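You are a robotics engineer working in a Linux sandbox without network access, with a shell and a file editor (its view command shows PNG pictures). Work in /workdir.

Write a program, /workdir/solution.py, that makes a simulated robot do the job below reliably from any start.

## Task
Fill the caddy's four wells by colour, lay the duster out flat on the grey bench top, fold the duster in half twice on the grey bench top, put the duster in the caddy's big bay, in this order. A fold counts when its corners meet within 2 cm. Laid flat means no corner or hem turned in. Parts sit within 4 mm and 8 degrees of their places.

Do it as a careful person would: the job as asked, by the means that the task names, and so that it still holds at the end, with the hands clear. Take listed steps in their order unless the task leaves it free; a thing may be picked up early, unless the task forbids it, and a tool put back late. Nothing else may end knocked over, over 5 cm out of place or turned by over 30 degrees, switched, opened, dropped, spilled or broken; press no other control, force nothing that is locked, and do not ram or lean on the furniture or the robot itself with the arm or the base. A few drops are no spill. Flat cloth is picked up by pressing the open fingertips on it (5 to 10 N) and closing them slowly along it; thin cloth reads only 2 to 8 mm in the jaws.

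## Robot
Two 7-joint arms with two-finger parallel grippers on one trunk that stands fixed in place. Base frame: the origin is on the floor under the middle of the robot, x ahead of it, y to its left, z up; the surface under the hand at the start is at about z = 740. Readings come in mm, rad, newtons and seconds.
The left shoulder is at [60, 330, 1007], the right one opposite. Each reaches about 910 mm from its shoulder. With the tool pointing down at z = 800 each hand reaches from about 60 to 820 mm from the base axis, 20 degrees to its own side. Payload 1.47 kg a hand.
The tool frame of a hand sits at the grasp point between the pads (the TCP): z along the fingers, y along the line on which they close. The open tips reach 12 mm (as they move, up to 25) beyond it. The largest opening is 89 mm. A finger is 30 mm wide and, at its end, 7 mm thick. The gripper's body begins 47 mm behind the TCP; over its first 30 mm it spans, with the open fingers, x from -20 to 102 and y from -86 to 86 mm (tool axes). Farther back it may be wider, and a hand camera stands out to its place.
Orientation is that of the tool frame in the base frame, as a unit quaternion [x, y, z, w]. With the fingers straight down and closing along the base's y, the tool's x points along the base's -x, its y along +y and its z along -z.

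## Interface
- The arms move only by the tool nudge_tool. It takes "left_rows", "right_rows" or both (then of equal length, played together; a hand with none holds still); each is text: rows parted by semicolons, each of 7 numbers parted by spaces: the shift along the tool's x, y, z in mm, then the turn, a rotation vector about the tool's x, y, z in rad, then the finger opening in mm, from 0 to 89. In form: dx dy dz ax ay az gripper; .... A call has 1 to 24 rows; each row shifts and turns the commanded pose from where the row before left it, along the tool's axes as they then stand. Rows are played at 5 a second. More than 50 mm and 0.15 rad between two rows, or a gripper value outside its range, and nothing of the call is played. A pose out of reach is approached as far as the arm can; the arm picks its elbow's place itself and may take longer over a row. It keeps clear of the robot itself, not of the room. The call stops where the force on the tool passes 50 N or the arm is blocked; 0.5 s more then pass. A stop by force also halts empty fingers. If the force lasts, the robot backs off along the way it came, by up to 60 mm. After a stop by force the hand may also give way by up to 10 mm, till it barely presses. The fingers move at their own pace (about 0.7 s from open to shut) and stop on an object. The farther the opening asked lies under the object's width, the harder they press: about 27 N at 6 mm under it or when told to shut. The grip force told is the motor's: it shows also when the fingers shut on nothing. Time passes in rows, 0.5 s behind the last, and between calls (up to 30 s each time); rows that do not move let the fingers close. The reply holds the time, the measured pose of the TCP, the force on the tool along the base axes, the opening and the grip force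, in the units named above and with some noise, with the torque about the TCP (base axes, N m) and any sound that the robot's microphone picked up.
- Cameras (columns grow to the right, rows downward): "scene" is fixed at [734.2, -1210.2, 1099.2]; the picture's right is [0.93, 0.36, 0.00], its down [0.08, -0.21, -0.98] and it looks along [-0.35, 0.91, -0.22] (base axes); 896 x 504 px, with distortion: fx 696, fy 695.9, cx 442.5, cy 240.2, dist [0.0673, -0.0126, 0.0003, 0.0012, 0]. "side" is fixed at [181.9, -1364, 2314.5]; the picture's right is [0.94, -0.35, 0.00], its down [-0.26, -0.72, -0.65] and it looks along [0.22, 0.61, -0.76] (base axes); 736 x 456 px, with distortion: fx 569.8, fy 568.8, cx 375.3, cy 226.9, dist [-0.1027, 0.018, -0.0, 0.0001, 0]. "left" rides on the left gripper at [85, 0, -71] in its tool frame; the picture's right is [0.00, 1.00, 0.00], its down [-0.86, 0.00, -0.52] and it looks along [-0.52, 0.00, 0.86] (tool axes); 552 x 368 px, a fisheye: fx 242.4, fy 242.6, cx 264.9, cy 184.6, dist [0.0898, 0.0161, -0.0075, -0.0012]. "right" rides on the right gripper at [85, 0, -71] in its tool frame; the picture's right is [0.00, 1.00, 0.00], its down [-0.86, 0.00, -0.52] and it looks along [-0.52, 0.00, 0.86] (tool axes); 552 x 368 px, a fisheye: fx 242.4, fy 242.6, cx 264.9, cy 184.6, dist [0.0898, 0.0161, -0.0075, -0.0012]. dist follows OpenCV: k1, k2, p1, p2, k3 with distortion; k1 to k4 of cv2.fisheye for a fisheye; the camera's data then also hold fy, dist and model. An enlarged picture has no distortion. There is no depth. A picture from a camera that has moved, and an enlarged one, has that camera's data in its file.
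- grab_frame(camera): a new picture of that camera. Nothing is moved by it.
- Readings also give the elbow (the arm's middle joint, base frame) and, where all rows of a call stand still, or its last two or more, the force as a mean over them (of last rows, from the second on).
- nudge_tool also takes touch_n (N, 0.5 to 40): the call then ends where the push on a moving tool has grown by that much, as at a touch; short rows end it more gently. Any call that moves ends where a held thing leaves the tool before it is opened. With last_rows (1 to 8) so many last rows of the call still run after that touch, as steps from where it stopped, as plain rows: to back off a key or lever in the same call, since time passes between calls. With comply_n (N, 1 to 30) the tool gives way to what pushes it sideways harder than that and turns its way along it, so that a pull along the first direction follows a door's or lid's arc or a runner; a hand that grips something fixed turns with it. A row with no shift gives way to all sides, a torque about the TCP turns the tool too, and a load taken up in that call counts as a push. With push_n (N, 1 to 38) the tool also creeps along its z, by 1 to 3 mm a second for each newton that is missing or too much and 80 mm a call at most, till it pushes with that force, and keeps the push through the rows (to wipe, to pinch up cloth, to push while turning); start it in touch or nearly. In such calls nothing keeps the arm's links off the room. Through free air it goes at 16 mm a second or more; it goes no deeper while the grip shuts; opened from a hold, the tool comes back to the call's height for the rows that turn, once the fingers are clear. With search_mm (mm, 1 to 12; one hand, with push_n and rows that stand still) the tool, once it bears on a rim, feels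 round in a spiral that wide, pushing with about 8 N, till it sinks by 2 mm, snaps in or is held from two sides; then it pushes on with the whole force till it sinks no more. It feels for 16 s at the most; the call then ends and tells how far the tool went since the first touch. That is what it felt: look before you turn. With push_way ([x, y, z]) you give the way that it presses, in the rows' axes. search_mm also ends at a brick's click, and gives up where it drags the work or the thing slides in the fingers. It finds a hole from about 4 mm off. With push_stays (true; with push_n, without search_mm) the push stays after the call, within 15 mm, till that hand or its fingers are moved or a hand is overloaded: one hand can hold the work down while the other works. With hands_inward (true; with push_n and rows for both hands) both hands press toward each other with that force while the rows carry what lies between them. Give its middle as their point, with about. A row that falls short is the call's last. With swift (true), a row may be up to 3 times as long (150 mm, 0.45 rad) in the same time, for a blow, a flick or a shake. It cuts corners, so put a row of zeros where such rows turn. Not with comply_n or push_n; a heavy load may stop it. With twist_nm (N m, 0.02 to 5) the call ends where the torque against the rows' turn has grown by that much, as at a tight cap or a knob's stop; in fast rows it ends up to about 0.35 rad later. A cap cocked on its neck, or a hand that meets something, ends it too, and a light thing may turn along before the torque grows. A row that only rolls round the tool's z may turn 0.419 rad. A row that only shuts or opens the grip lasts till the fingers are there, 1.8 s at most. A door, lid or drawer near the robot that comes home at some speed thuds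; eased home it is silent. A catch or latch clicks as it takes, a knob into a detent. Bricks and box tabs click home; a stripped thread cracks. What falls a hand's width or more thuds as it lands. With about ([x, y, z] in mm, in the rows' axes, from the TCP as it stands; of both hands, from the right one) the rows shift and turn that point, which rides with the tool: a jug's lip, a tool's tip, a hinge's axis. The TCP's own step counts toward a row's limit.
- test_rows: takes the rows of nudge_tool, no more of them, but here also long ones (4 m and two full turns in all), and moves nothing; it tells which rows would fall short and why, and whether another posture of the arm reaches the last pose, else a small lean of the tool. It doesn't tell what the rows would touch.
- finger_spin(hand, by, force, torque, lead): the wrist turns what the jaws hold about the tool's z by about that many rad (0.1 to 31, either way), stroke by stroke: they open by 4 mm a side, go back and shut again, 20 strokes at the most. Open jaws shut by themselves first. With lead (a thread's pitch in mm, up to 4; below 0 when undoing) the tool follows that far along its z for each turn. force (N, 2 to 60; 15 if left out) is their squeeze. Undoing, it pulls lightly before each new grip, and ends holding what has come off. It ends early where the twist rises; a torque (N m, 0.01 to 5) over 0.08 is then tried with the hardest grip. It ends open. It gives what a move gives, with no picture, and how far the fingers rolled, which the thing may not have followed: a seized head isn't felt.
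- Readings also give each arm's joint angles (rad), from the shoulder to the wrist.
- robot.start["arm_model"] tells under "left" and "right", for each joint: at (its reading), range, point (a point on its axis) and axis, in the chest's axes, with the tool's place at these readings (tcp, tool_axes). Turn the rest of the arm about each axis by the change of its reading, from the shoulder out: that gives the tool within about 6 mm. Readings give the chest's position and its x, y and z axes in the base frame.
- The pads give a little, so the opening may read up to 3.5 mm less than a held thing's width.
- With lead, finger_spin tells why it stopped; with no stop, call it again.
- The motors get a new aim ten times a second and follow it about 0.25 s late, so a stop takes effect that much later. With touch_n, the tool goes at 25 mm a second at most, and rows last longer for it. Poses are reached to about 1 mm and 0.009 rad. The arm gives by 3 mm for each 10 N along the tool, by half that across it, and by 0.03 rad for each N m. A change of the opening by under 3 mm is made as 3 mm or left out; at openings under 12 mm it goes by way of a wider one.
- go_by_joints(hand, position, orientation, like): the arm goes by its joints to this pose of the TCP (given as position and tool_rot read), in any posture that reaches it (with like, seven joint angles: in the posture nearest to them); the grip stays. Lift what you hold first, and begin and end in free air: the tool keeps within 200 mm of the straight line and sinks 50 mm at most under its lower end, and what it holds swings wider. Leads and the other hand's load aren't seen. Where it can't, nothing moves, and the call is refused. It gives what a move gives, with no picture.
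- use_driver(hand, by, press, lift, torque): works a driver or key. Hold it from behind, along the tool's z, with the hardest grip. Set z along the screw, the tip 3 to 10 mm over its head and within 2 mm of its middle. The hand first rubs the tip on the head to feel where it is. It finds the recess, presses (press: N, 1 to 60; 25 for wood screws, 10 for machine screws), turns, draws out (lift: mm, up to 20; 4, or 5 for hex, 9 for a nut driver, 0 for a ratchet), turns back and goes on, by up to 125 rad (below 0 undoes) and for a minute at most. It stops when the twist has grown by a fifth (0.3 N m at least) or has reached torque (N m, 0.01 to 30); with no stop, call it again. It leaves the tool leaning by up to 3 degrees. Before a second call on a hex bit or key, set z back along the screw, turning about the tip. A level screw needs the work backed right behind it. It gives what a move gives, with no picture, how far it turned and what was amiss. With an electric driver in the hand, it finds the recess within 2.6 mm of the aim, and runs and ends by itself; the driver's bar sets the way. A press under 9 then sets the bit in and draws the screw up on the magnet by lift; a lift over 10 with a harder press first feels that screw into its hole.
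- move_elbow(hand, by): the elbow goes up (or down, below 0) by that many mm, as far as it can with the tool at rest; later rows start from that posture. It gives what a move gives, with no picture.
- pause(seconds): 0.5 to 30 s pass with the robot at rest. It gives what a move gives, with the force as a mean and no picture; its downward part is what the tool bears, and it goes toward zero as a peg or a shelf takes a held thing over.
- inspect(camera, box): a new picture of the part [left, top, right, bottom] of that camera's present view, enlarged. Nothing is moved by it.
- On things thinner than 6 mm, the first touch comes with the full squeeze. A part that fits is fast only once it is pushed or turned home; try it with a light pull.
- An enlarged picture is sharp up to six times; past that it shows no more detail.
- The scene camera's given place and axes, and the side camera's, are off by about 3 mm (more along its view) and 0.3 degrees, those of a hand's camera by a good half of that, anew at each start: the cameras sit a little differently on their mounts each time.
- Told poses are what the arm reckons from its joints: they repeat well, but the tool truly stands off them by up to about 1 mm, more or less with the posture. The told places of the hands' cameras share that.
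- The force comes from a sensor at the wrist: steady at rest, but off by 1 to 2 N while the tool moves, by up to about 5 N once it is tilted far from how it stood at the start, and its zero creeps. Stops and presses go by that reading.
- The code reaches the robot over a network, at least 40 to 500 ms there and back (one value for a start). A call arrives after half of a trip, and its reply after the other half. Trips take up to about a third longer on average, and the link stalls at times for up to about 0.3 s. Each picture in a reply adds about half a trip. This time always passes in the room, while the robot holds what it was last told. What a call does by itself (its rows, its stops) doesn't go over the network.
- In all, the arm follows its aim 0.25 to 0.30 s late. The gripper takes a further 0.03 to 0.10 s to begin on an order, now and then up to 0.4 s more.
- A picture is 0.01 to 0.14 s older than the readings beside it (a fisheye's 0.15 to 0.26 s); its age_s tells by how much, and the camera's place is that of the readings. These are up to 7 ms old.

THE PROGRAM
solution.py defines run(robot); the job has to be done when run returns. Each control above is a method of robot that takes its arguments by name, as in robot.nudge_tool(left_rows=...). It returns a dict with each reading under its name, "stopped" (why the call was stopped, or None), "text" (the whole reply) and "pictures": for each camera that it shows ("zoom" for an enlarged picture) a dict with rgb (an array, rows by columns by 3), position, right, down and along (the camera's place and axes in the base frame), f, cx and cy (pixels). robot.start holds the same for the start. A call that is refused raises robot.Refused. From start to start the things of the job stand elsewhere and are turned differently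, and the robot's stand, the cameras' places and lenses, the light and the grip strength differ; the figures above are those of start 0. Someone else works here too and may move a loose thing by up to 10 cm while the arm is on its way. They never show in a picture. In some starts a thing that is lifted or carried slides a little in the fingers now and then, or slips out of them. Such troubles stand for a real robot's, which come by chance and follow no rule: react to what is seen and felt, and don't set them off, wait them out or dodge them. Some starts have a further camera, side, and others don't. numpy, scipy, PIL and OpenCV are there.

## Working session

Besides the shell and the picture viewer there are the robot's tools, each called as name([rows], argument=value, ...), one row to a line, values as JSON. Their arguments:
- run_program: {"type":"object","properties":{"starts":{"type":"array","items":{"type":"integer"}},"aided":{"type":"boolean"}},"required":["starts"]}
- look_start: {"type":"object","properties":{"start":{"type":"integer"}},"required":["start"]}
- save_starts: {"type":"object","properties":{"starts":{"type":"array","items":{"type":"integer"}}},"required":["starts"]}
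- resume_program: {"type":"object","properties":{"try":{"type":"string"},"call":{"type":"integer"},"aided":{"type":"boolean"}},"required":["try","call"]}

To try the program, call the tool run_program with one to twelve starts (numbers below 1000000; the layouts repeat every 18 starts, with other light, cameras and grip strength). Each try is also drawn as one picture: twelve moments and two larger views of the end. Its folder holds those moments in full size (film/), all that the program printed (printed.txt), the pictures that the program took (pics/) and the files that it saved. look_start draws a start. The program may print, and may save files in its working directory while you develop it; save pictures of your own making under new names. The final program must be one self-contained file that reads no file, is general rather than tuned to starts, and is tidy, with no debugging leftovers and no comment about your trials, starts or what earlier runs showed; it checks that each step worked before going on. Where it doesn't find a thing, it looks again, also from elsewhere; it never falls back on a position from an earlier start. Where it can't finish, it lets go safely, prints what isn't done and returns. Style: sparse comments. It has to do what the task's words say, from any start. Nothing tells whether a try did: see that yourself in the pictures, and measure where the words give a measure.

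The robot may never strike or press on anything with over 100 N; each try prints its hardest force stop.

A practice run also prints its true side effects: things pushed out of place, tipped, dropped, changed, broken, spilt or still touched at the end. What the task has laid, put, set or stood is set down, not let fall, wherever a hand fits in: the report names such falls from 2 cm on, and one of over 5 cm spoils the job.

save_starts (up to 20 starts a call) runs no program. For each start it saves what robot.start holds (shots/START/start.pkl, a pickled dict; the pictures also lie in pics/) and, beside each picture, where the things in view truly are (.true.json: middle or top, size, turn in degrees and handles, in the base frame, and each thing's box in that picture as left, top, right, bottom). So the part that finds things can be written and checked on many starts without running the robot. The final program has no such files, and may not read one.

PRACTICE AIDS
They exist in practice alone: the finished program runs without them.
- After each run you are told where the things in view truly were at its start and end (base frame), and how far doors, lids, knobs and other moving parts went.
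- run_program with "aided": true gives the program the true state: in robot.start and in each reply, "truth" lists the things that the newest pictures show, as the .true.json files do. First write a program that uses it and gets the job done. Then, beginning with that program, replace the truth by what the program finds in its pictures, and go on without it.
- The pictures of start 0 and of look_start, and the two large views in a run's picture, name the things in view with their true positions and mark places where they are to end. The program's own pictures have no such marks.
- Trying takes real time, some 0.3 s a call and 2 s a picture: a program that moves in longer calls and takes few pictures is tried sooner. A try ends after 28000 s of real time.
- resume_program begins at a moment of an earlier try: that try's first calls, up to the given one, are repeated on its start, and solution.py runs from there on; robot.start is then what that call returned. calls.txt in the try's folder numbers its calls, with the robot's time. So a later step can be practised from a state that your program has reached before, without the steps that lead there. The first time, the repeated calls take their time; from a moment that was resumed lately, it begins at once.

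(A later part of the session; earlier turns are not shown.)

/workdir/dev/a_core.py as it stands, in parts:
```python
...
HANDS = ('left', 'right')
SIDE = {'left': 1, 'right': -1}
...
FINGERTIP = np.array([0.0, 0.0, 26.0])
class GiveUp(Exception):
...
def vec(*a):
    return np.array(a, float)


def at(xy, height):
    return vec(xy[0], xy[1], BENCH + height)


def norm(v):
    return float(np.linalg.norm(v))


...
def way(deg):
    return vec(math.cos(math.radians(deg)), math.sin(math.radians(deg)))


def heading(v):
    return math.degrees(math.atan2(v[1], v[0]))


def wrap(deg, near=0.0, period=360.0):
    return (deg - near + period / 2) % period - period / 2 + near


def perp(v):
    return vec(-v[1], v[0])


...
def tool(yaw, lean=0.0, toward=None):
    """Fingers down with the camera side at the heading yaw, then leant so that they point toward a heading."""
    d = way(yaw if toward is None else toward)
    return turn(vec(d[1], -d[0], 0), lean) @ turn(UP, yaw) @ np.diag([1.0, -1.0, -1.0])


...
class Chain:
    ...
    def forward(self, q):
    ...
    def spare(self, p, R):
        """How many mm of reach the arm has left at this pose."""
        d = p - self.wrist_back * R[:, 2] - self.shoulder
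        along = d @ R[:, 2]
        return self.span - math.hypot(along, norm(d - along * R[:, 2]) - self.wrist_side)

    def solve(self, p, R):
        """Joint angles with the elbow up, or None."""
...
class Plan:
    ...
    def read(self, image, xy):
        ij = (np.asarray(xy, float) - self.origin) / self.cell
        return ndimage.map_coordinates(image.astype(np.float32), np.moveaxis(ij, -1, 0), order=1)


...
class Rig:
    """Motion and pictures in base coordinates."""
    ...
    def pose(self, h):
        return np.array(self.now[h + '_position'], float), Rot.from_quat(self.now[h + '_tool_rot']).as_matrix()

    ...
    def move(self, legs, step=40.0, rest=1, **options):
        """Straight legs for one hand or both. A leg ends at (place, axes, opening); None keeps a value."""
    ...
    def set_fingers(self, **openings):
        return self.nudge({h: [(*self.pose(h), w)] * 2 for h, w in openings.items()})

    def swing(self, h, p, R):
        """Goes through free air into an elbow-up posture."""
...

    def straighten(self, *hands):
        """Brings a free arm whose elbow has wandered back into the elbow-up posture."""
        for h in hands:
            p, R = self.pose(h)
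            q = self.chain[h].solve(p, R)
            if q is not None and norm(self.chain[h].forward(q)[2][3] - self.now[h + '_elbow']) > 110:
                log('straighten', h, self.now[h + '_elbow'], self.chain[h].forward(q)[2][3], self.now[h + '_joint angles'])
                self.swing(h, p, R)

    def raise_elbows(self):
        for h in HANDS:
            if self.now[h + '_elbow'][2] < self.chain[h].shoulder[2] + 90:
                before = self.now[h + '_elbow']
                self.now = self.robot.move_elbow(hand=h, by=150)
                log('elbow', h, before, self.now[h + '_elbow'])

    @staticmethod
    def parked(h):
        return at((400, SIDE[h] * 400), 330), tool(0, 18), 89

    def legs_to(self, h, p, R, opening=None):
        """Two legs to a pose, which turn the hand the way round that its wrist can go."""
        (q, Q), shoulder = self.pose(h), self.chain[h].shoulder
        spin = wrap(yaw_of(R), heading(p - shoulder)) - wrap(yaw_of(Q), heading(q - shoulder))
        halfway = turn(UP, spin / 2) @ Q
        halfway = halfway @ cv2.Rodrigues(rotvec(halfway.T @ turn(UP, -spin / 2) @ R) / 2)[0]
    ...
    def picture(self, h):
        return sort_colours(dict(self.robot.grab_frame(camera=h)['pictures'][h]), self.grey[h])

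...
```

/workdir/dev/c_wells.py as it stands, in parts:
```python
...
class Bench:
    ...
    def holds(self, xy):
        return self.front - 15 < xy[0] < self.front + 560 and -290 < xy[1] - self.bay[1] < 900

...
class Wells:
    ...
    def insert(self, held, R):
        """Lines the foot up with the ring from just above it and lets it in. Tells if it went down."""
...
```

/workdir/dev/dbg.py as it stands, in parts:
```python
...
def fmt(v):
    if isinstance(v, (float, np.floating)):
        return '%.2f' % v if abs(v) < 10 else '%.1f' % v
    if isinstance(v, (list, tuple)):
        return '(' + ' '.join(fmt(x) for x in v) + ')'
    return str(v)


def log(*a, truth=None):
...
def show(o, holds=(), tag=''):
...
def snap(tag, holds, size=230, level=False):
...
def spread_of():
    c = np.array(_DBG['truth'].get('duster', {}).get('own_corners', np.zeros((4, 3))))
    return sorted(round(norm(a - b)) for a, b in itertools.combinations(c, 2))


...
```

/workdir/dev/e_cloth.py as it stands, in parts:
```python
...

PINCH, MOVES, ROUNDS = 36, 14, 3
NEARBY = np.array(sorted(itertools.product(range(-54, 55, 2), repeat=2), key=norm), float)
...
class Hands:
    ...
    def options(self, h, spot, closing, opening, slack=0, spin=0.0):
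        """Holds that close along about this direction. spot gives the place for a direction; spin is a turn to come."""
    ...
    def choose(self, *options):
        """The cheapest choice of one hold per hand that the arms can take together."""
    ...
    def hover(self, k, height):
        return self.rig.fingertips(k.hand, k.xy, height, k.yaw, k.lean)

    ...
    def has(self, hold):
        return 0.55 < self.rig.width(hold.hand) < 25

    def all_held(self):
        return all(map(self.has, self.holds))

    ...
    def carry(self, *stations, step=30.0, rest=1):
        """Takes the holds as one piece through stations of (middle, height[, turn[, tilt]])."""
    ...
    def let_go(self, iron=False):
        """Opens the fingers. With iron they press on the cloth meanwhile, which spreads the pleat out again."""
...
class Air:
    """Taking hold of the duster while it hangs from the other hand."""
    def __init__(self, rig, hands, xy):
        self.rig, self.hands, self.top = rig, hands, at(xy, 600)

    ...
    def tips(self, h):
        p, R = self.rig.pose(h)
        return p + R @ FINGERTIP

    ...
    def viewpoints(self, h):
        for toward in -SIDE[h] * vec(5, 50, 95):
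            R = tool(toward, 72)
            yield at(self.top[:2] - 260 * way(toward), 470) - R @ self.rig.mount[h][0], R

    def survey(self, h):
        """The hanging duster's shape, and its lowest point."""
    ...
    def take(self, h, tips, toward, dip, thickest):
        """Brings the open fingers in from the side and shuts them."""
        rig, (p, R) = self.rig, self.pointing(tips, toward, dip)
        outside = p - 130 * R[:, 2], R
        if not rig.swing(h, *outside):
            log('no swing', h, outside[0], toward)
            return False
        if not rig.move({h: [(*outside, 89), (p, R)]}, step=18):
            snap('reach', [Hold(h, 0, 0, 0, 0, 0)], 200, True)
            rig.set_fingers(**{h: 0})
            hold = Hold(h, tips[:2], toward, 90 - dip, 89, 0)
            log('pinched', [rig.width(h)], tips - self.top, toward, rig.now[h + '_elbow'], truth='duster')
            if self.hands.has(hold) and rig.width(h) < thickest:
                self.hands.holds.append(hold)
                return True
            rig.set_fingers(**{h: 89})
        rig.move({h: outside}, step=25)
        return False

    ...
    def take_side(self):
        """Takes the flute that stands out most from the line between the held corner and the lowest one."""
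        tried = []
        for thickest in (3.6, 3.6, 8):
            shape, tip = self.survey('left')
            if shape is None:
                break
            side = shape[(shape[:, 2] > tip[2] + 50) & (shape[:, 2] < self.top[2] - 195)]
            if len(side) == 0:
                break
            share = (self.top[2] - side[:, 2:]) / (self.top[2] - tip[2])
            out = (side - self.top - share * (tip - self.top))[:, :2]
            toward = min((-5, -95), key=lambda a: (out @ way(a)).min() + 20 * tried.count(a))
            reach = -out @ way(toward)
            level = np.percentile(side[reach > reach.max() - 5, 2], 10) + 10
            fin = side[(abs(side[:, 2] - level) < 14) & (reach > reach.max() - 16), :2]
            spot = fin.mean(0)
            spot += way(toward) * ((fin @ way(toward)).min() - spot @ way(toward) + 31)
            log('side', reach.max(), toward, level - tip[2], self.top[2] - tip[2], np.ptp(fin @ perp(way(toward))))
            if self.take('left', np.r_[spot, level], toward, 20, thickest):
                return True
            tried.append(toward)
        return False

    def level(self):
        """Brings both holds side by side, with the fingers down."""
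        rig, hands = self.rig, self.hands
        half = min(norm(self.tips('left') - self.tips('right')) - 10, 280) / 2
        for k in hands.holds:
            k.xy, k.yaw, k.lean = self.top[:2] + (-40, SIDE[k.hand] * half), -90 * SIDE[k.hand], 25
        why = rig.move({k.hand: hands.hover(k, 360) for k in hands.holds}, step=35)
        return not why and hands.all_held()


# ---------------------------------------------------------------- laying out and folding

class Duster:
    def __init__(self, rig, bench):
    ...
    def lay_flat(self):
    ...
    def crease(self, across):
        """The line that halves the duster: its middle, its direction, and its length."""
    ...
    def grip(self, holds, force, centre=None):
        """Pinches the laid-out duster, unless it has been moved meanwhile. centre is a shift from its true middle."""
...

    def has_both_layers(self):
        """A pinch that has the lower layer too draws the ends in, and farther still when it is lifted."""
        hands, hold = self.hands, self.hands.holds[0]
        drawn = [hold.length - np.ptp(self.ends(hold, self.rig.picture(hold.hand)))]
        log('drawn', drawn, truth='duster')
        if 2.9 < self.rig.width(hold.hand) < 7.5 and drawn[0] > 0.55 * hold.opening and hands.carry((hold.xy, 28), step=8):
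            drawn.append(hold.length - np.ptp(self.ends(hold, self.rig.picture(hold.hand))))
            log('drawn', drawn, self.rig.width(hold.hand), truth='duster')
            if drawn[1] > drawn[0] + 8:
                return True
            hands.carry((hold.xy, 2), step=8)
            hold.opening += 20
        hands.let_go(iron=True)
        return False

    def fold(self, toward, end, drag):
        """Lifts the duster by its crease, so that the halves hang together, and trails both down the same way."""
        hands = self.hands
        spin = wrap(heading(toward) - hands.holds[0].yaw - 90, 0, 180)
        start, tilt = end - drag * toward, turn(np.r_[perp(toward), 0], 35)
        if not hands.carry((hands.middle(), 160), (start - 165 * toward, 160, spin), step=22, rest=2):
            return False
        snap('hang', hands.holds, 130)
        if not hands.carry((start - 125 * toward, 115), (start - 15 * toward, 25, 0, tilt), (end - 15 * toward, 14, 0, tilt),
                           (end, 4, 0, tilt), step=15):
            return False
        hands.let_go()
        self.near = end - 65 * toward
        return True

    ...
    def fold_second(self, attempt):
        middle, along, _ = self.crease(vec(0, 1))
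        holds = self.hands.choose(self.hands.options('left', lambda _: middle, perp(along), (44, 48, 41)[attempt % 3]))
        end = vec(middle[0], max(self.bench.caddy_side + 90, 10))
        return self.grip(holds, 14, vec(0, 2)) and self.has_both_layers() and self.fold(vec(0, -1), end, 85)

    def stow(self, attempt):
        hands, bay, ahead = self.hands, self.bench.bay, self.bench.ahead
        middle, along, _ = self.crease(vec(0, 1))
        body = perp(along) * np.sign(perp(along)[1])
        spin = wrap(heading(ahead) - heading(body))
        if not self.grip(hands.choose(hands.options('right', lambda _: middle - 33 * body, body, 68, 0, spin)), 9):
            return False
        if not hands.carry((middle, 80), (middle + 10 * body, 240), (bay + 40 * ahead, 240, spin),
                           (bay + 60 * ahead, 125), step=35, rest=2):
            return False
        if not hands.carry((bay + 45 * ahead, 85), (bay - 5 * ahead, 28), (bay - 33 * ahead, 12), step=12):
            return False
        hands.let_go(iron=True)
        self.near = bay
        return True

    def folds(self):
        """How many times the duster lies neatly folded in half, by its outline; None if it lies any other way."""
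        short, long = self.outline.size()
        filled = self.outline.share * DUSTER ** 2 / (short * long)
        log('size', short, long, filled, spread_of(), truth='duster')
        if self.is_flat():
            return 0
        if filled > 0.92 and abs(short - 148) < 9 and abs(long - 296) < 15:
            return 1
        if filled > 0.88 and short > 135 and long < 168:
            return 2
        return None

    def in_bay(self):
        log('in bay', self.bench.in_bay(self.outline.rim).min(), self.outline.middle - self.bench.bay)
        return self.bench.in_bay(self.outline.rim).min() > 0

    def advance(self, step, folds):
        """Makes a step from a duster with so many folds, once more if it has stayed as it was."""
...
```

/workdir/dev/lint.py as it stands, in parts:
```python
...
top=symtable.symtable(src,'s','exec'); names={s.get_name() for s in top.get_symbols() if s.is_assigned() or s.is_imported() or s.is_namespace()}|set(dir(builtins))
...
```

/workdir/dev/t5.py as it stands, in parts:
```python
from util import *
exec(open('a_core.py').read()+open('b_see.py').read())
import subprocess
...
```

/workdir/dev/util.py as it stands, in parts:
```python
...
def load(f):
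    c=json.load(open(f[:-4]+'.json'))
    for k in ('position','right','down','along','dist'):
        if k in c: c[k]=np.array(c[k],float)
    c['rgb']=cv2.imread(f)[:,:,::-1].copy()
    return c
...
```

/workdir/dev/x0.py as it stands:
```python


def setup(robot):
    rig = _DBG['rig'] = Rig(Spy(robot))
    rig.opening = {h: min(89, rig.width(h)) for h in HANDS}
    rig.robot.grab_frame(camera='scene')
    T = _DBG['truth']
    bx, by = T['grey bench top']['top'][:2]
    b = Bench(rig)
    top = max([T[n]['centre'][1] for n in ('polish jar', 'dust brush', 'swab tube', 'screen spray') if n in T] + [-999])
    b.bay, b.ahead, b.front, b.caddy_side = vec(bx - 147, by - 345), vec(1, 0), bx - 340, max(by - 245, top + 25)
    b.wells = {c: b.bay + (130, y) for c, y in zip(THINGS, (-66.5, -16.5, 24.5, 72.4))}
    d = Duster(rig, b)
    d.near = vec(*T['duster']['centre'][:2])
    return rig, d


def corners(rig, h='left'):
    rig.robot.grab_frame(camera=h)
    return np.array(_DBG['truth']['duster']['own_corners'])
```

View /workdir/v/a.png

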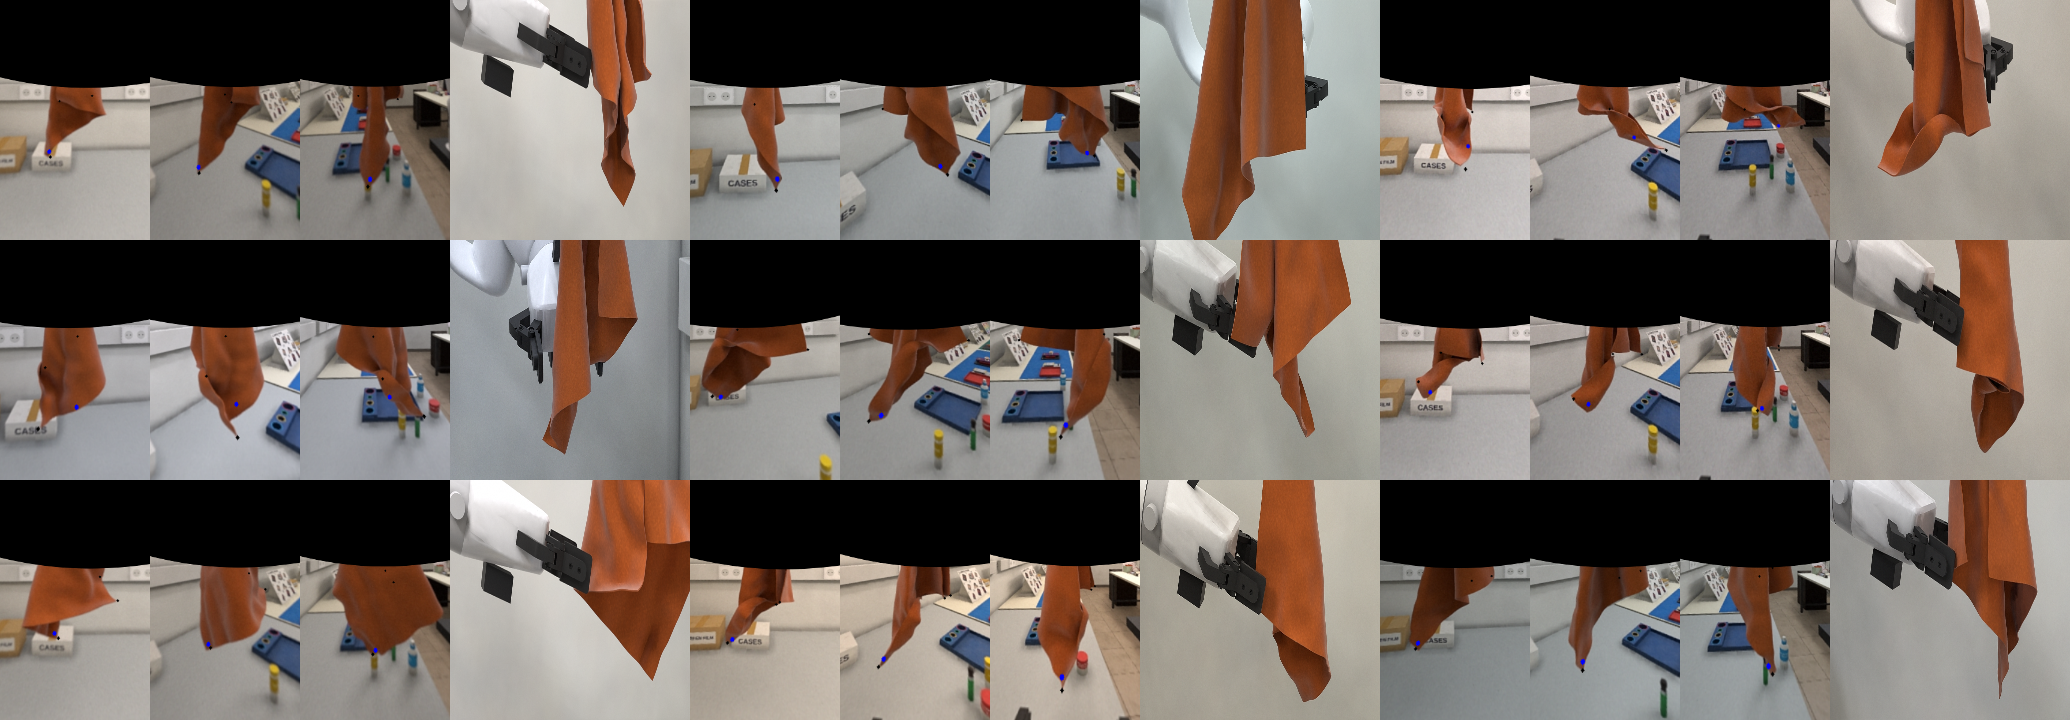

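```bash
cd /workdir/dev; cp e_cloth.py old/e_cloth33.py; cp a_core.py old/a_core33.py; python3 - <<'E'
import re
s=open('a_core.py').read()
a=s.index("    def straighten(self, *hands):"); b=s.index("    @staticmethod\n    def parked")
s=s[:a]+'''    def straighten(self, *hands):
        """Brings a free arm whose joints have wandered back into the elbow-up posture."""
        for h in hands:
            p, R = self.pose(h)
            q = self.chain[h].solve(p, R)
            if q is not None and np.abs(q - self.now[h + '_joint angles']).max() > 0.6:
                log('straighten', h, self.now[h + '_joint angles'], q.tolist())
                self.swing(h, p, R)

    def raise_elbows(self):
        for h in HANDS:
            elbow = self.now[h + '_elbow'] - self.chain[h].shoulder
            if elbow[2] < 90 or SIDE[h] * elbow[1] > 115:
                self.now = self.robot.move_elbow(hand=h, by=150)
                log('elbow', h, elbow, self.now[h + '_elbow'] - self.chain[h].shoulder)

'''+s[b:]
open('a_core.py','w').write(s)

s=open('e_cloth.py').read()
s=s.replace("yield at(self.top[:2] - 260 * way(toward), 470) - R @","yield at(self.top[:2] - 260 * way(toward), 495 + 30 * SIDE[h]) - R @")
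s=s.replace("""        for thickest in (3.6, 3.6, 8):
            shape, tip = self.survey('left')""","""        for thickest in (3.6, 4.2, 8):
            shape, tip = self.survey('left')""")
s=s.replace("(shape[:, 2] < self.top[2] - 195)]","(shape[:, 2] < self.top[2] - 172)]")
s=s.replace("spot @ way(toward) + 31)","spot @ way(toward) + 31 + 14 * self.misses)")
s=s.replace("self.rig, self.hands, self.top = rig, hands, at(xy, 600)","self.rig, self.hands, self.top, self.misses = rig, hands, at(xy, 600), 0")
s=s.replace("""                self.hands.holds.append(hold)
                return True
            rig.set_fingers(**{h: 89})""","""                self.hands.holds.append(hold)
                self.misses = 0
                return True
            self.misses += not self.hands.has(hold)
            rig.set_fingers(**{h: 89})""")
a=s.index("    def level(self):"); b=s.index("# ---------------------------------------------------------------- laying out and folding")
s=s[:a]+'''    def level(self):
        """Brings both holds side by side. The fingers point down before they turn, which spares the elbows."""
        rig, hands = self.rig, self.hands
        half, legs = min(norm(self.tips('left') - self.tips('right')) - 10, 280) / 2, {}
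        for k in hands.holds:
            k.xy, k.lean = self.top[:2] + (-40, SIDE[k.hand] * half), 25
            yaw, k.yaw = k.yaw, -90 * SIDE[k.hand]
            upright = tool(yaw, 25, k.yaw)
            legs[k.hand] = [(at(k.xy, 380) - upright @ FINGERTIP, upright), hands.hover(k, 360)]
        return not rig.move(legs, step=35) and hands.all_held()


'''+s[b:]
a=s.index("    def has_both_layers(self):"); b=s.index("    def fold(self, toward")
s=s[:a]+'''    def has_both_layers(self):
        """A pinch that has the lower layer too draws the ends in."""
        hands, hold = self.hands, self.hands.holds[0]
        ends = self.ends(hold, self.rig.picture(hold.hand))
        log('drawn', hold.opening, hold.length - np.ptp(ends), ends.mean(), truth='duster')
        if hold.length - np.ptp(ends) > 0.45 * hold.opening:
            return True
        hands.let_go(iron=True)
        return False

'''+s[b:]
s=s.replace("perp(along), (44, 48, 41)[attempt % 3]))","perp(along), VAR['open2']))")
s=s.replace("""        if not self.grip(hands.choose(hands.options('right', lambda _: middle - 33""","""        if VAR['stow']:
            return self.stow_level()
        if not self.grip(hands.choose(hands.options('right', lambda _: middle - 33""")
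s=s.replace("""    def folds(self):""","""    def stow_level(self):
        hands, bay, ahead = self.hands, self.bench.bay, self.bench.ahead
        middle, along, _ = self.crease(vec(0, 1))
        closing = perp(along) if VAR['stow'] == 1 else along
        spin = wrap(heading(ahead) - heading(along), 0, 90)
        if not self.grip(hands.choose(hands.options('right', lambda _: middle, closing, 78, 0, spin)), 10):
            return False
        if not hands.carry((middle, 60), (middle, 200), (bay, 200, spin), (bay, 70), step=35, rest=2):
            return False
        snap('hang', hands.holds, 130)
        if not hands.carry((bay, 10), step=10):
            return False
        hands.let_go(iron=True)
        self.near = bay
        return True

    def folds(self):""")
s=s.replace("PINCH, MOVES, ROUNDS = 36, 14, 3","PINCH, MOVES, ROUNDS = 36, 24, 6\nVAR = dict(open2=52, stow=1)")
open('e_cloth.py','w').write(s)
E
cat > m6.py <<'E'


def run(robot):
    rig, d = setup(robot)
    for h in HANDS:
        rig.swing(h, *rig.parked(h)[:2])
    d.bench.review = lambda: None
    look = d.look
    rng = np.random.default_rng(int(robot.start['pictures']['left']['rgb'].sum()))

    def limited():
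        o = look()
        if rig.now['time'] > LIMIT:
            show(o, [], 'out of time')
            raise GiveUp('time')
        return o
    d.look = limited
    try:
        while True:
            d.lay_flat()
            VAR.update(open2=int(rng.choice([46, 54, 62])), stow=int(rng.choice([0, 1, 2])))
            log('VAR', VAR)
            if d.advance(d.fold_first, 0) and d.folds() == 1 and d.advance(d.fold_second, 1):
                d.folds()
                if max(spread_of()) < 45 and d.advance(d.stow, 2):
                    d.folds()
                    d.in_bay()
    except GiveUp as e:
        log('gave up', e)


LIMIT = 650
E
./mk.sh a_core.py dbg.py b_see.py c_wells.py d_outline.py e_cloth.py x0.py m6.py; python3 lint.py
cat > t15.py <<'E'
import pickle,sys
sys.path.insert(0,'/workdir')
from solution import *
s=pickle.load(open('/workdir/shots/0/start.pkl','rb'))
class R: start=s
rig=Rig(R())
for y in (20,100,190):
  air=Air(rig,None,vec(590,y))
  for h in HANDS:
    for p,Rm in air.viewpoints(h):
        c=rig.chain[h];q=c.solve(p,Rm); print(y,h,np.round(p),None if q is None else (fmt(q.tolist()),np.round(c.forward(q)[2][[3,5]]).tolist()),round(c.spare(p,Rm)))
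E
python3 t15.py
```

```text
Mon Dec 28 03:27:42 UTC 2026
never used Wells
never used locate_front
never used fill
never used put_away
20 left [ 371.   39. 1163.] ('(1.02 -0.66 0.09 2.51 -1.33 0.94 1.70)', [[-16.0, 445.0, 1271.0], [147.0, 135.0, 1249.0]]) 360
20 left [ 449.  188. 1163.] ('(0.26 -0.80 -0.12 2.61 1.29 0.65 -1.57)', [[-106.0, 380.0, 1249.0], [240.0, 319.0, 1239.0]]) 389
20 left [ 609.  239. 1163.] ('(-0.31 0.41 0.05 1.36 1.16 1.83 -1.88)', [[219.0, 378.0, 1254.0], [557.0, 472.0, 1261.0]]) 86
20 right [ 371.    2. 1103.] ('(1.15 -0.45 0.05 2.50 -1.46 1.01 1.94)', [[25.0, -404.0, 1293.0], [152.0, -88.0, 1205.0]]) 360
20 right [ 448. -148. 1103.] ('(0.49 -0.72 -0.14 2.69 1.59 0.43 -1.85)', [[-73.0, -409.0, 1261.0], [246.0, -275.0, 1199.0]]) 426
20 right [ 608. -199. 1103.] ('(-0.24 0.39 0.05 1.54 1.16 1.70 -2.00)', [[217.0, -365.0, 1257.0], [559.0, -429.0, 1209.0]]) 117
100 left [ 371.  119. 1163.] ('(0.70 -0.98 0.14 2.72 -1.17 0.66 1.45)', [[-108.0, 462.0, 1214.0], [141.0, 215.0, 1230.0]]) 415
100 left [ 449.  268. 1163.] ('(-0.20 -0.74 -0.10 2.56 1.28 1.08 -1.69)', [[-96.0, 304.0, 1259.0], [242.0, 397.0, 1248.0]]) 372
100 left [ 609.  319. 1163.] ('(-0.45 0.53 0.05 1.18 1.13 1.98 -1.88)', [[236.0, 412.0, 1233.0], [557.0, 552.0, 1261.0]]) 59
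100 right [ 371.   82. 1103.] ('(1.30 -0.18 -0.00 2.25 -1.45 1.11 1.99)', [[60.0, -332.0, 1305.0], [153.0, -7.0, 1208.0]]) 290
100 right [ 448.  -68. 1103.] ('(0.91 -0.56 -0.25 2.51 2.03 0.13 -2.21)', [[1.0, -427.0, 1282.0], [260.0, -198.0, 1222.0]]) 407
100 right [ 608. -119. 1103.] ('(-0.08 0.36 0.06 1.60 1.22 1.55 -1.97)', [[212.0, -340.0, 1263.0], [558.0, -350.0, 1207.0]]) 128
190 left [ 371.  209. 1163.] ('(0.33 -1.31 0.10 2.94 -0.67 0.36 0.81)', [[-197.0, 411.0, 1133.0], [126.0, 286.0, 1190.0]]) 460
190 left [ 449.  358. 1163.] ('(-0.60 -0.55 -0.07 2.41 1.24 1.44 -1.84)', [[-31.0, 272.0, 1284.0], [246.0, 486.0, 1258.0]]) 331
190 left [ 609.  409. 1163.] ('(-0.59 0.78 0.06 0.79 1.14 2.17 -1.79)', [[264.0, 463.0, 1178.0], [555.0, 644.0, 1255.0]]) 18
190 right [ 371.  172. 1103.] ('(1.39 0.10 -0.05 1.94 -1.41 1.16 1.96)', [[77.0, -250.0, 1293.0], [152.0, 82.0, 1206.0]]) 207
190 right [ 448.   22. 1103.] ('(1.61 -0.41 -0.81 2.64 0.15 -0.47 -0.42)', [[102.0, -413.0, 1290.0], [259.0, -154.0, 1113.0]]) 363
190 right [ 608.  -29. 1103.] ('(0.09 0.37 0.07 1.59 1.28 1.39 -1.92)', [[214.0, -313.0, 1261.0], [557.0, -261.0, 1204.0]]) 127
```

```bash
cd /workdir/dev; cat b_see.py
```

```text
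# ---------------------------------------------------------------- the caddy and the things for its wells

CADDY_TOP, CADDY_FLOOR = 30.0, 3.5
# parts: bottom, top, lower radius, upper radius, shade; grip: height of the TCP on the thing; ring: its well's ring
THINGS = {
    'red': dict(name='polish jar', grip=60, width=45, ring=24.3, parts=[
        (0, 24, 22, 22, 'pale'), (24, 43, 22, 22, 'red'), (43, 57, 22.5, 22.5, 'red')]),
    'green': dict(name='dust brush', grip=62, width=18, ring=11.2, parts=[
        (0, 65, 9, 9, 'green'), (65, 75, 8.3, 8.3, 'metal'), (75, 92, 7.3, 10, 'dark'), (92, 100, 10, 6, 'dark')]),
    'yellow': dict(name='swab tube', grip=98, width=27, ring=15.2, parts=[
        (0, 29, 13, 13, 'pale'), (29, 77, 13, 13, 'yellow'), (77, 84, 13, 13, 'pale'), (84, 98, 13.5, 13.5, 'yellow')]),
    'blue': dict(name='screen spray', grip=88, width=34, ring=19.7, parts=[
        (0, 33, 17, 17, 'pale'), (33, 80, 17, 17, 'blue'), (80, 84, 17, 17, 'pale'), (84, 95, 17, 9, 'pale'),
        (95, 107, 10, 10, 'blue'), (107, 120, 6.5, 6.5, 'pale')]),
}
SHADES = ['none', 'metal', 'pale', 'dark', 'red', 'green', 'yellow', 'blue']
CIRCLE = np.array([way(a) for a in range(0, 360, 15)])


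class Thing:
    """One of the things for the wells at a pose: the middle of its foot, and its axis from there."""

    def __init__(self, colour, foot, axis=UP):
        self.colour, self.foot, self.axis = colour, foot, axis
        self.__dict__.update(THINGS[colour])
        self.height, self.radius = self.parts[-1][1], self.parts[0][2]
        self.middle = foot + self.height / 2 * axis
        self.xy, self.upright = self.middle[:2], axis[2] > 0.98

    def moved(self, M, source, target):
        return Thing(self.colour, target + M @ (self.foot - source), M @ self.axis)

    def rims(self):
        u = unit(np.cross(self.axis, vec(0.6, 0.8, 0.1)))
        ring = CIRCLE @ np.array([u, np.cross(self.axis, u)])
        return np.array([np.vstack([self.foot + z0 * self.axis + r0 * ring, self.foot + z1 * self.axis + r1 * ring])
                         for z0, z1, r0, r1, _ in self.parts])

    def points(self):
        return self.rims().reshape(-1, 3)

    def gap(self, points):
        """How far these points stay from the thing and from the space under it."""
        d = points - self.middle
        if self.upright:
            return np.maximum(np.linalg.norm(d[:, :2], axis=1) - self.radius - 1, d[:, 2] - self.height / 2).min()
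        along = d @ self.axis
        return np.maximum(np.linalg.norm(d - along[:, None] * self.axis, axis=1) - self.radius, abs(along) - self.height / 2).min()

    def window(self, pic, spare):
        uv = project(pic, self.points())
        pad = spare * pic['f'] / norm(self.middle - pic['position']) + 2
        size = np.array(pic['rgb'].shape[1::-1])
        lo = np.clip(uv.min(0) - pad, 0, size - 2).astype(int)
        hi = np.clip(uv.max(0) + pad, lo + 1, size).astype(int)
        return np.s_[lo[1]:hi[1], lo[0]:hi[0]]

    def draw(self, pic, window):
        """The thing's shades as a picture would show them."""
        drawn = np.zeros(pic['rgb'][window].shape[:2], np.uint8)
        eye = (pic['position'] - self.foot) @ self.axis
        outlines = np.clip((project(pic, self.rims()) - (window[1].start, window[0].start)) * 16, -1e6, 1e6)
        for part, uv in sorted(zip(self.parts, outlines), key=lambda v: -abs((v[0][0] + v[0][1]) / 2 - eye)):
            cv2.fillConvexPoly(drawn, cv2.convexHull(uv.astype(np.int32)), SHADES.index(part[4]), shift=4)
        return drawn

    def likeness(self, pic, window=None):
        """Overlap, from 0 to 1, between the thing's colours and those seen."""
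        window = window or self.window(pic, 8)
        drawn, shows = self.draw(pic, window), ~finger_mask(pic)[window]
        shared = either = 0
        for shade in {part[4] for part in self.parts} - {'pale', 'metal'}:
            a, b = (drawn == SHADES.index(shade)) & shows, pic['masks'][shade][window] & shows
            shared, either = shared + np.count_nonzero(a & b), either + np.count_nonzero(a | b)
        return shared / max(either, 0.6 * np.count_nonzero(drawn == SHADES.index(self.colour)), 1)

    def pale_shows(self, pic):
        """How much brighter than their surroundings the thing's white parts are seen, as a share."""
        window = self.window(pic, 12)
        drawn, val = self.draw(pic, window), pic['hsv'][2][window]
        inside, around = val[drawn == SHADES.index('pale')], val[drawn == 0]
        return np.percentile(inside, 75) / np.percentile(around, 75) - 1 if len(inside) and len(around) else 0.0

    def fitted(self, pics, shifts=np.eye(3)[:2], turns=(), pivot=None, steps=(7.0, 1.5)):
        """The best match that these shifts and turns reach, as (thing, likeness)."""
        thing, n = self, len(shifts)
        for step in steps:
            windows = [thing.window(pic, 6 + 1.5 * step) for pic in pics]
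            centre = thing.middle if pivot is None else pivot

            def varied(v):
                M = cv2.Rodrigues(np.radians(1.3 * v[n:] @ np.reshape(turns, (-1, 3))))[0]
                return thing.moved(M, centre, centre + v[:n] @ shifts)

            def misfit(v):
                other = varied(v)
                return -np.mean([other.likeness(pic, window) for pic, window in zip(pics, windows)])
            simplex = step * np.eye(n + len(turns) + 1, n + len(turns), -1)
            best = optimize.minimize(misfit, simplex[0], method='Nelder-Mead',
                                     options=dict(initial_simplex=simplex, xatol=step / 12, fatol=1, maxfev=260))
            thing = varied(best.x)
        return thing, -best.fun


def finger_mask(pic):
    """The gripper's own black parts: dark patches that run into the picture's border."""
    if 'fingers' not in pic:
        labels, _ = ndimage.label(pic['masks']['dark'])
        edge = np.unique(np.r_[labels[-1], labels[:, 0], labels[:, -1]])
        pic['fingers'] = np.isin(labels, edge[edge > 0])
    return pic['fingers']


def blobs(mask, least):
    n, labels, stats, middles = cv2.connectedComponentsWithStats(mask.astype(np.uint8))
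    return [(labels == i, middles[i]) for i in 1 + np.argsort(-stats[1:, 4])[:8] if stats[i, 4] >= least]


def patches_of(pic, colour, bench):
    least = 50 * (pic['f'] / (pic['position'][2] - BENCH)) ** 2
    return [uv for _, uv in blobs(ndimage.binary_closing(pic['masks'][colour], iterations=2), least)
            if bench.holds(on_level(pic, uv, 45))][:4]


def find_standing(pic, colour, bench, guess=None):
    """The best match for a standing thing in a picture, as (thing, likeness)."""
    seeds = [Thing(colour, bench.resting(on_level(pic, uv, (part[0] + part[1]) / 2), 0))
             for uv in patches_of(pic, colour, bench) for part in THINGS[colour]['parts'] if part[4] == colour]
    fits = [seed.fitted([pic]) for seed in seeds + [guess] * bool(guess and guess.upright)]
    return max(fits, key=lambda f: f[1], default=(None, 0.0))


def recognise(pic, colour, bench, guess=None):
    """The best match for a thing in a picture, standing or else fallen over, as (thing, likeness)."""
    best = find_standing(pic, colour, bench, guess)
    if best[1] > 0.84:
        return best
    model, patches = Thing(colour, np.zeros(3)), patches_of(pic, colour, bench)
    mark = next((part[0] + part[1]) / 2 for part in model.parts if part[4] == colour)
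    seeds = [Thing(colour, bench.resting(on_level(pic, uv, model.radius), model.radius) - mark * axis, axis)
             for uv in patches for axis in (np.r_[way(a), 0] for a in range(0, 360, 30))]
    fits = [seed.fitted([pic], turns=[UP]) for seed in sorted(seeds, key=lambda t: -t.likeness(pic))[:5]]
    fits += [Thing(colour, bench.resting(on_level(pic, uv, 30), model.height), -UP).fitted([pic]) for uv in patches]
    fallen = max(fits, key=lambda f: f[1] + 0.5 * np.clip(f[0].pale_shows(pic), -0.15, 0.15), default=best)
    return fallen if fallen[1] > best[1] + 0.08 else best


def caddy_candidates(pic):
    plan = Plan((650, -150), (400, 550), 4.0, CADDY_TOP / 2)
    patches = blobs(ndimage.binary_opening(plan.take(pic, pic['masks']['navy']) > 0.5, iterations=2), 800)
    patches.sort(key=lambda b: abs(math.log(b[0].sum() * plan.cell ** 2 / (200 * 260))))
    return [plan.xy[mask].mean(0) for mask, _ in patches[:3]]


def find_ring(pic, colour, near, within):
    """The middle of a well's coloured ring and the share of the ring that shows."""
    radius = THINGS[colour]['ring']
    plan = Plan(near, within + radius, 1.0, CADDY_TOP)
    seen, navy = plan.take(pic, pic['masks'][colour]), plan.take(pic, pic['masks']['navy'])
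    k = int((radius + 8) / plan.cell)
    r = np.hypot(*np.mgrid[-k:k + 1, -k:k + 1]) * plan.cell

    def share(image, zone):
        return cv2.filter2D(image, -1, (zone / zone.sum()).astype(np.float32))
    score = share(seen, abs(r - radius) < 1.3) - share(seen, abs(r - radius) > 4)
    score *= share(navy, (r > radius + 3) & (r < radius + 8)) > 0.3
    xy = plan.xy[np.unravel_index(score.argmax(), score.shape)]
    points = on_level(pic, np.argwhere(pic['masks'][colour])[:, ::-1], CADDY_TOP)
    for band in (3.5, 2.5, 2.0):
        points = points[abs(np.linalg.norm(points - xy, axis=1) - radius) < band + 1]
        if len(points) < 12 or score.max() < 0.1:
            return None, 0.0
        xy = optimize.least_squares(lambda v: np.linalg.norm(points - v[:2], axis=1) - v[2], [*xy, radius],
                                    bounds=([-2e3, -2e3, radius - 0.6], [2e3, 2e3, radius + 0.6])).x[:2]
    d = points - xy
    return xy, len(np.unique((np.arctan2(d[:, 1], d[:, 0]) + np.pi) * 12 // np.pi % 24)) / 24


def find_arc(pic, image, near, radius, facing, within):
    """The middle of a level circle, from the arc on one side where an image falls off outward."""
    plan = Plan(near, within + radius + 4, 0.2, near[2] - BENCH)
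    k = int((radius + 3) / plan.cell)
    x, y = np.mgrid[-k:k + 1, -k:k + 1] * plan.cell
    out = np.hypot(x, y) - radius
    arc = x * facing[0] + y * facing[1] > 0.6 * np.hypot(x, y)
    inside, outside = (arc * (out * sign > 0) * np.exp(-(out / width) ** 2) for sign, width in ((-1, 0.9), (1, 1.5)))
    score = cv2.filter2D(plan.take(pic, image), -1, (inside / inside.sum() - outside / outside.sum()).astype(np.float32))
    score[np.linalg.norm(plan.xy - near[:2], axis=2) > within] = 0
    return plan.xy[np.unravel_index(score.argmax(), score.shape)], score.max()


def find_foot(pic, thing, facing):
    """Where the foot of a thing is that hangs over the big bay, and how clearly it shows."""
    window = thing.window(pic, 10)
    navy = np.median(pic['rgb'][window][pic['masks']['navy'][window]], 0)
    unlike = np.linalg.norm(pic['rgb'] - navy, axis=2) / norm(navy)
    return find_arc(pic, unlike, thing.foot, thing.radius, facing, 7)


def bare_bench(pic, plan):
    """Where a picture shows the bench's plain grey top."""
    _, sat, val = pic['hsv']
    grey = plan.take(pic, val * (sat < 0.1))
    return grey > 0.72 * np.median(grey[grey > 0.45])


def find_front_edge(pic, near):
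    """x of the bench's front edge: a long step in colour, on the robot's side of a place, with bare bench beyond it."""
    plan = Plan(near - (220, 0), (220, 260), 2.0, 0)
    colour = np.log(plan.take(pic, pic['rgb']) + 8)
    step = np.abs(np.roll(colour, 2, 0) - np.roll(colour, -2, 0)).max(2)
    beyond = np.roll(ndimage.minimum_filter1d(bare_bench(pic, plan), 21, 0), -14, 0)
    support = ((step > 0.1) & beyond).mean(1)[3:-25]
    if support.max() < 0.25:
        return None
    return plan.xy[3 + np.flatnonzero(support > 0.7 * support.max())[-1], 0, 0]
```

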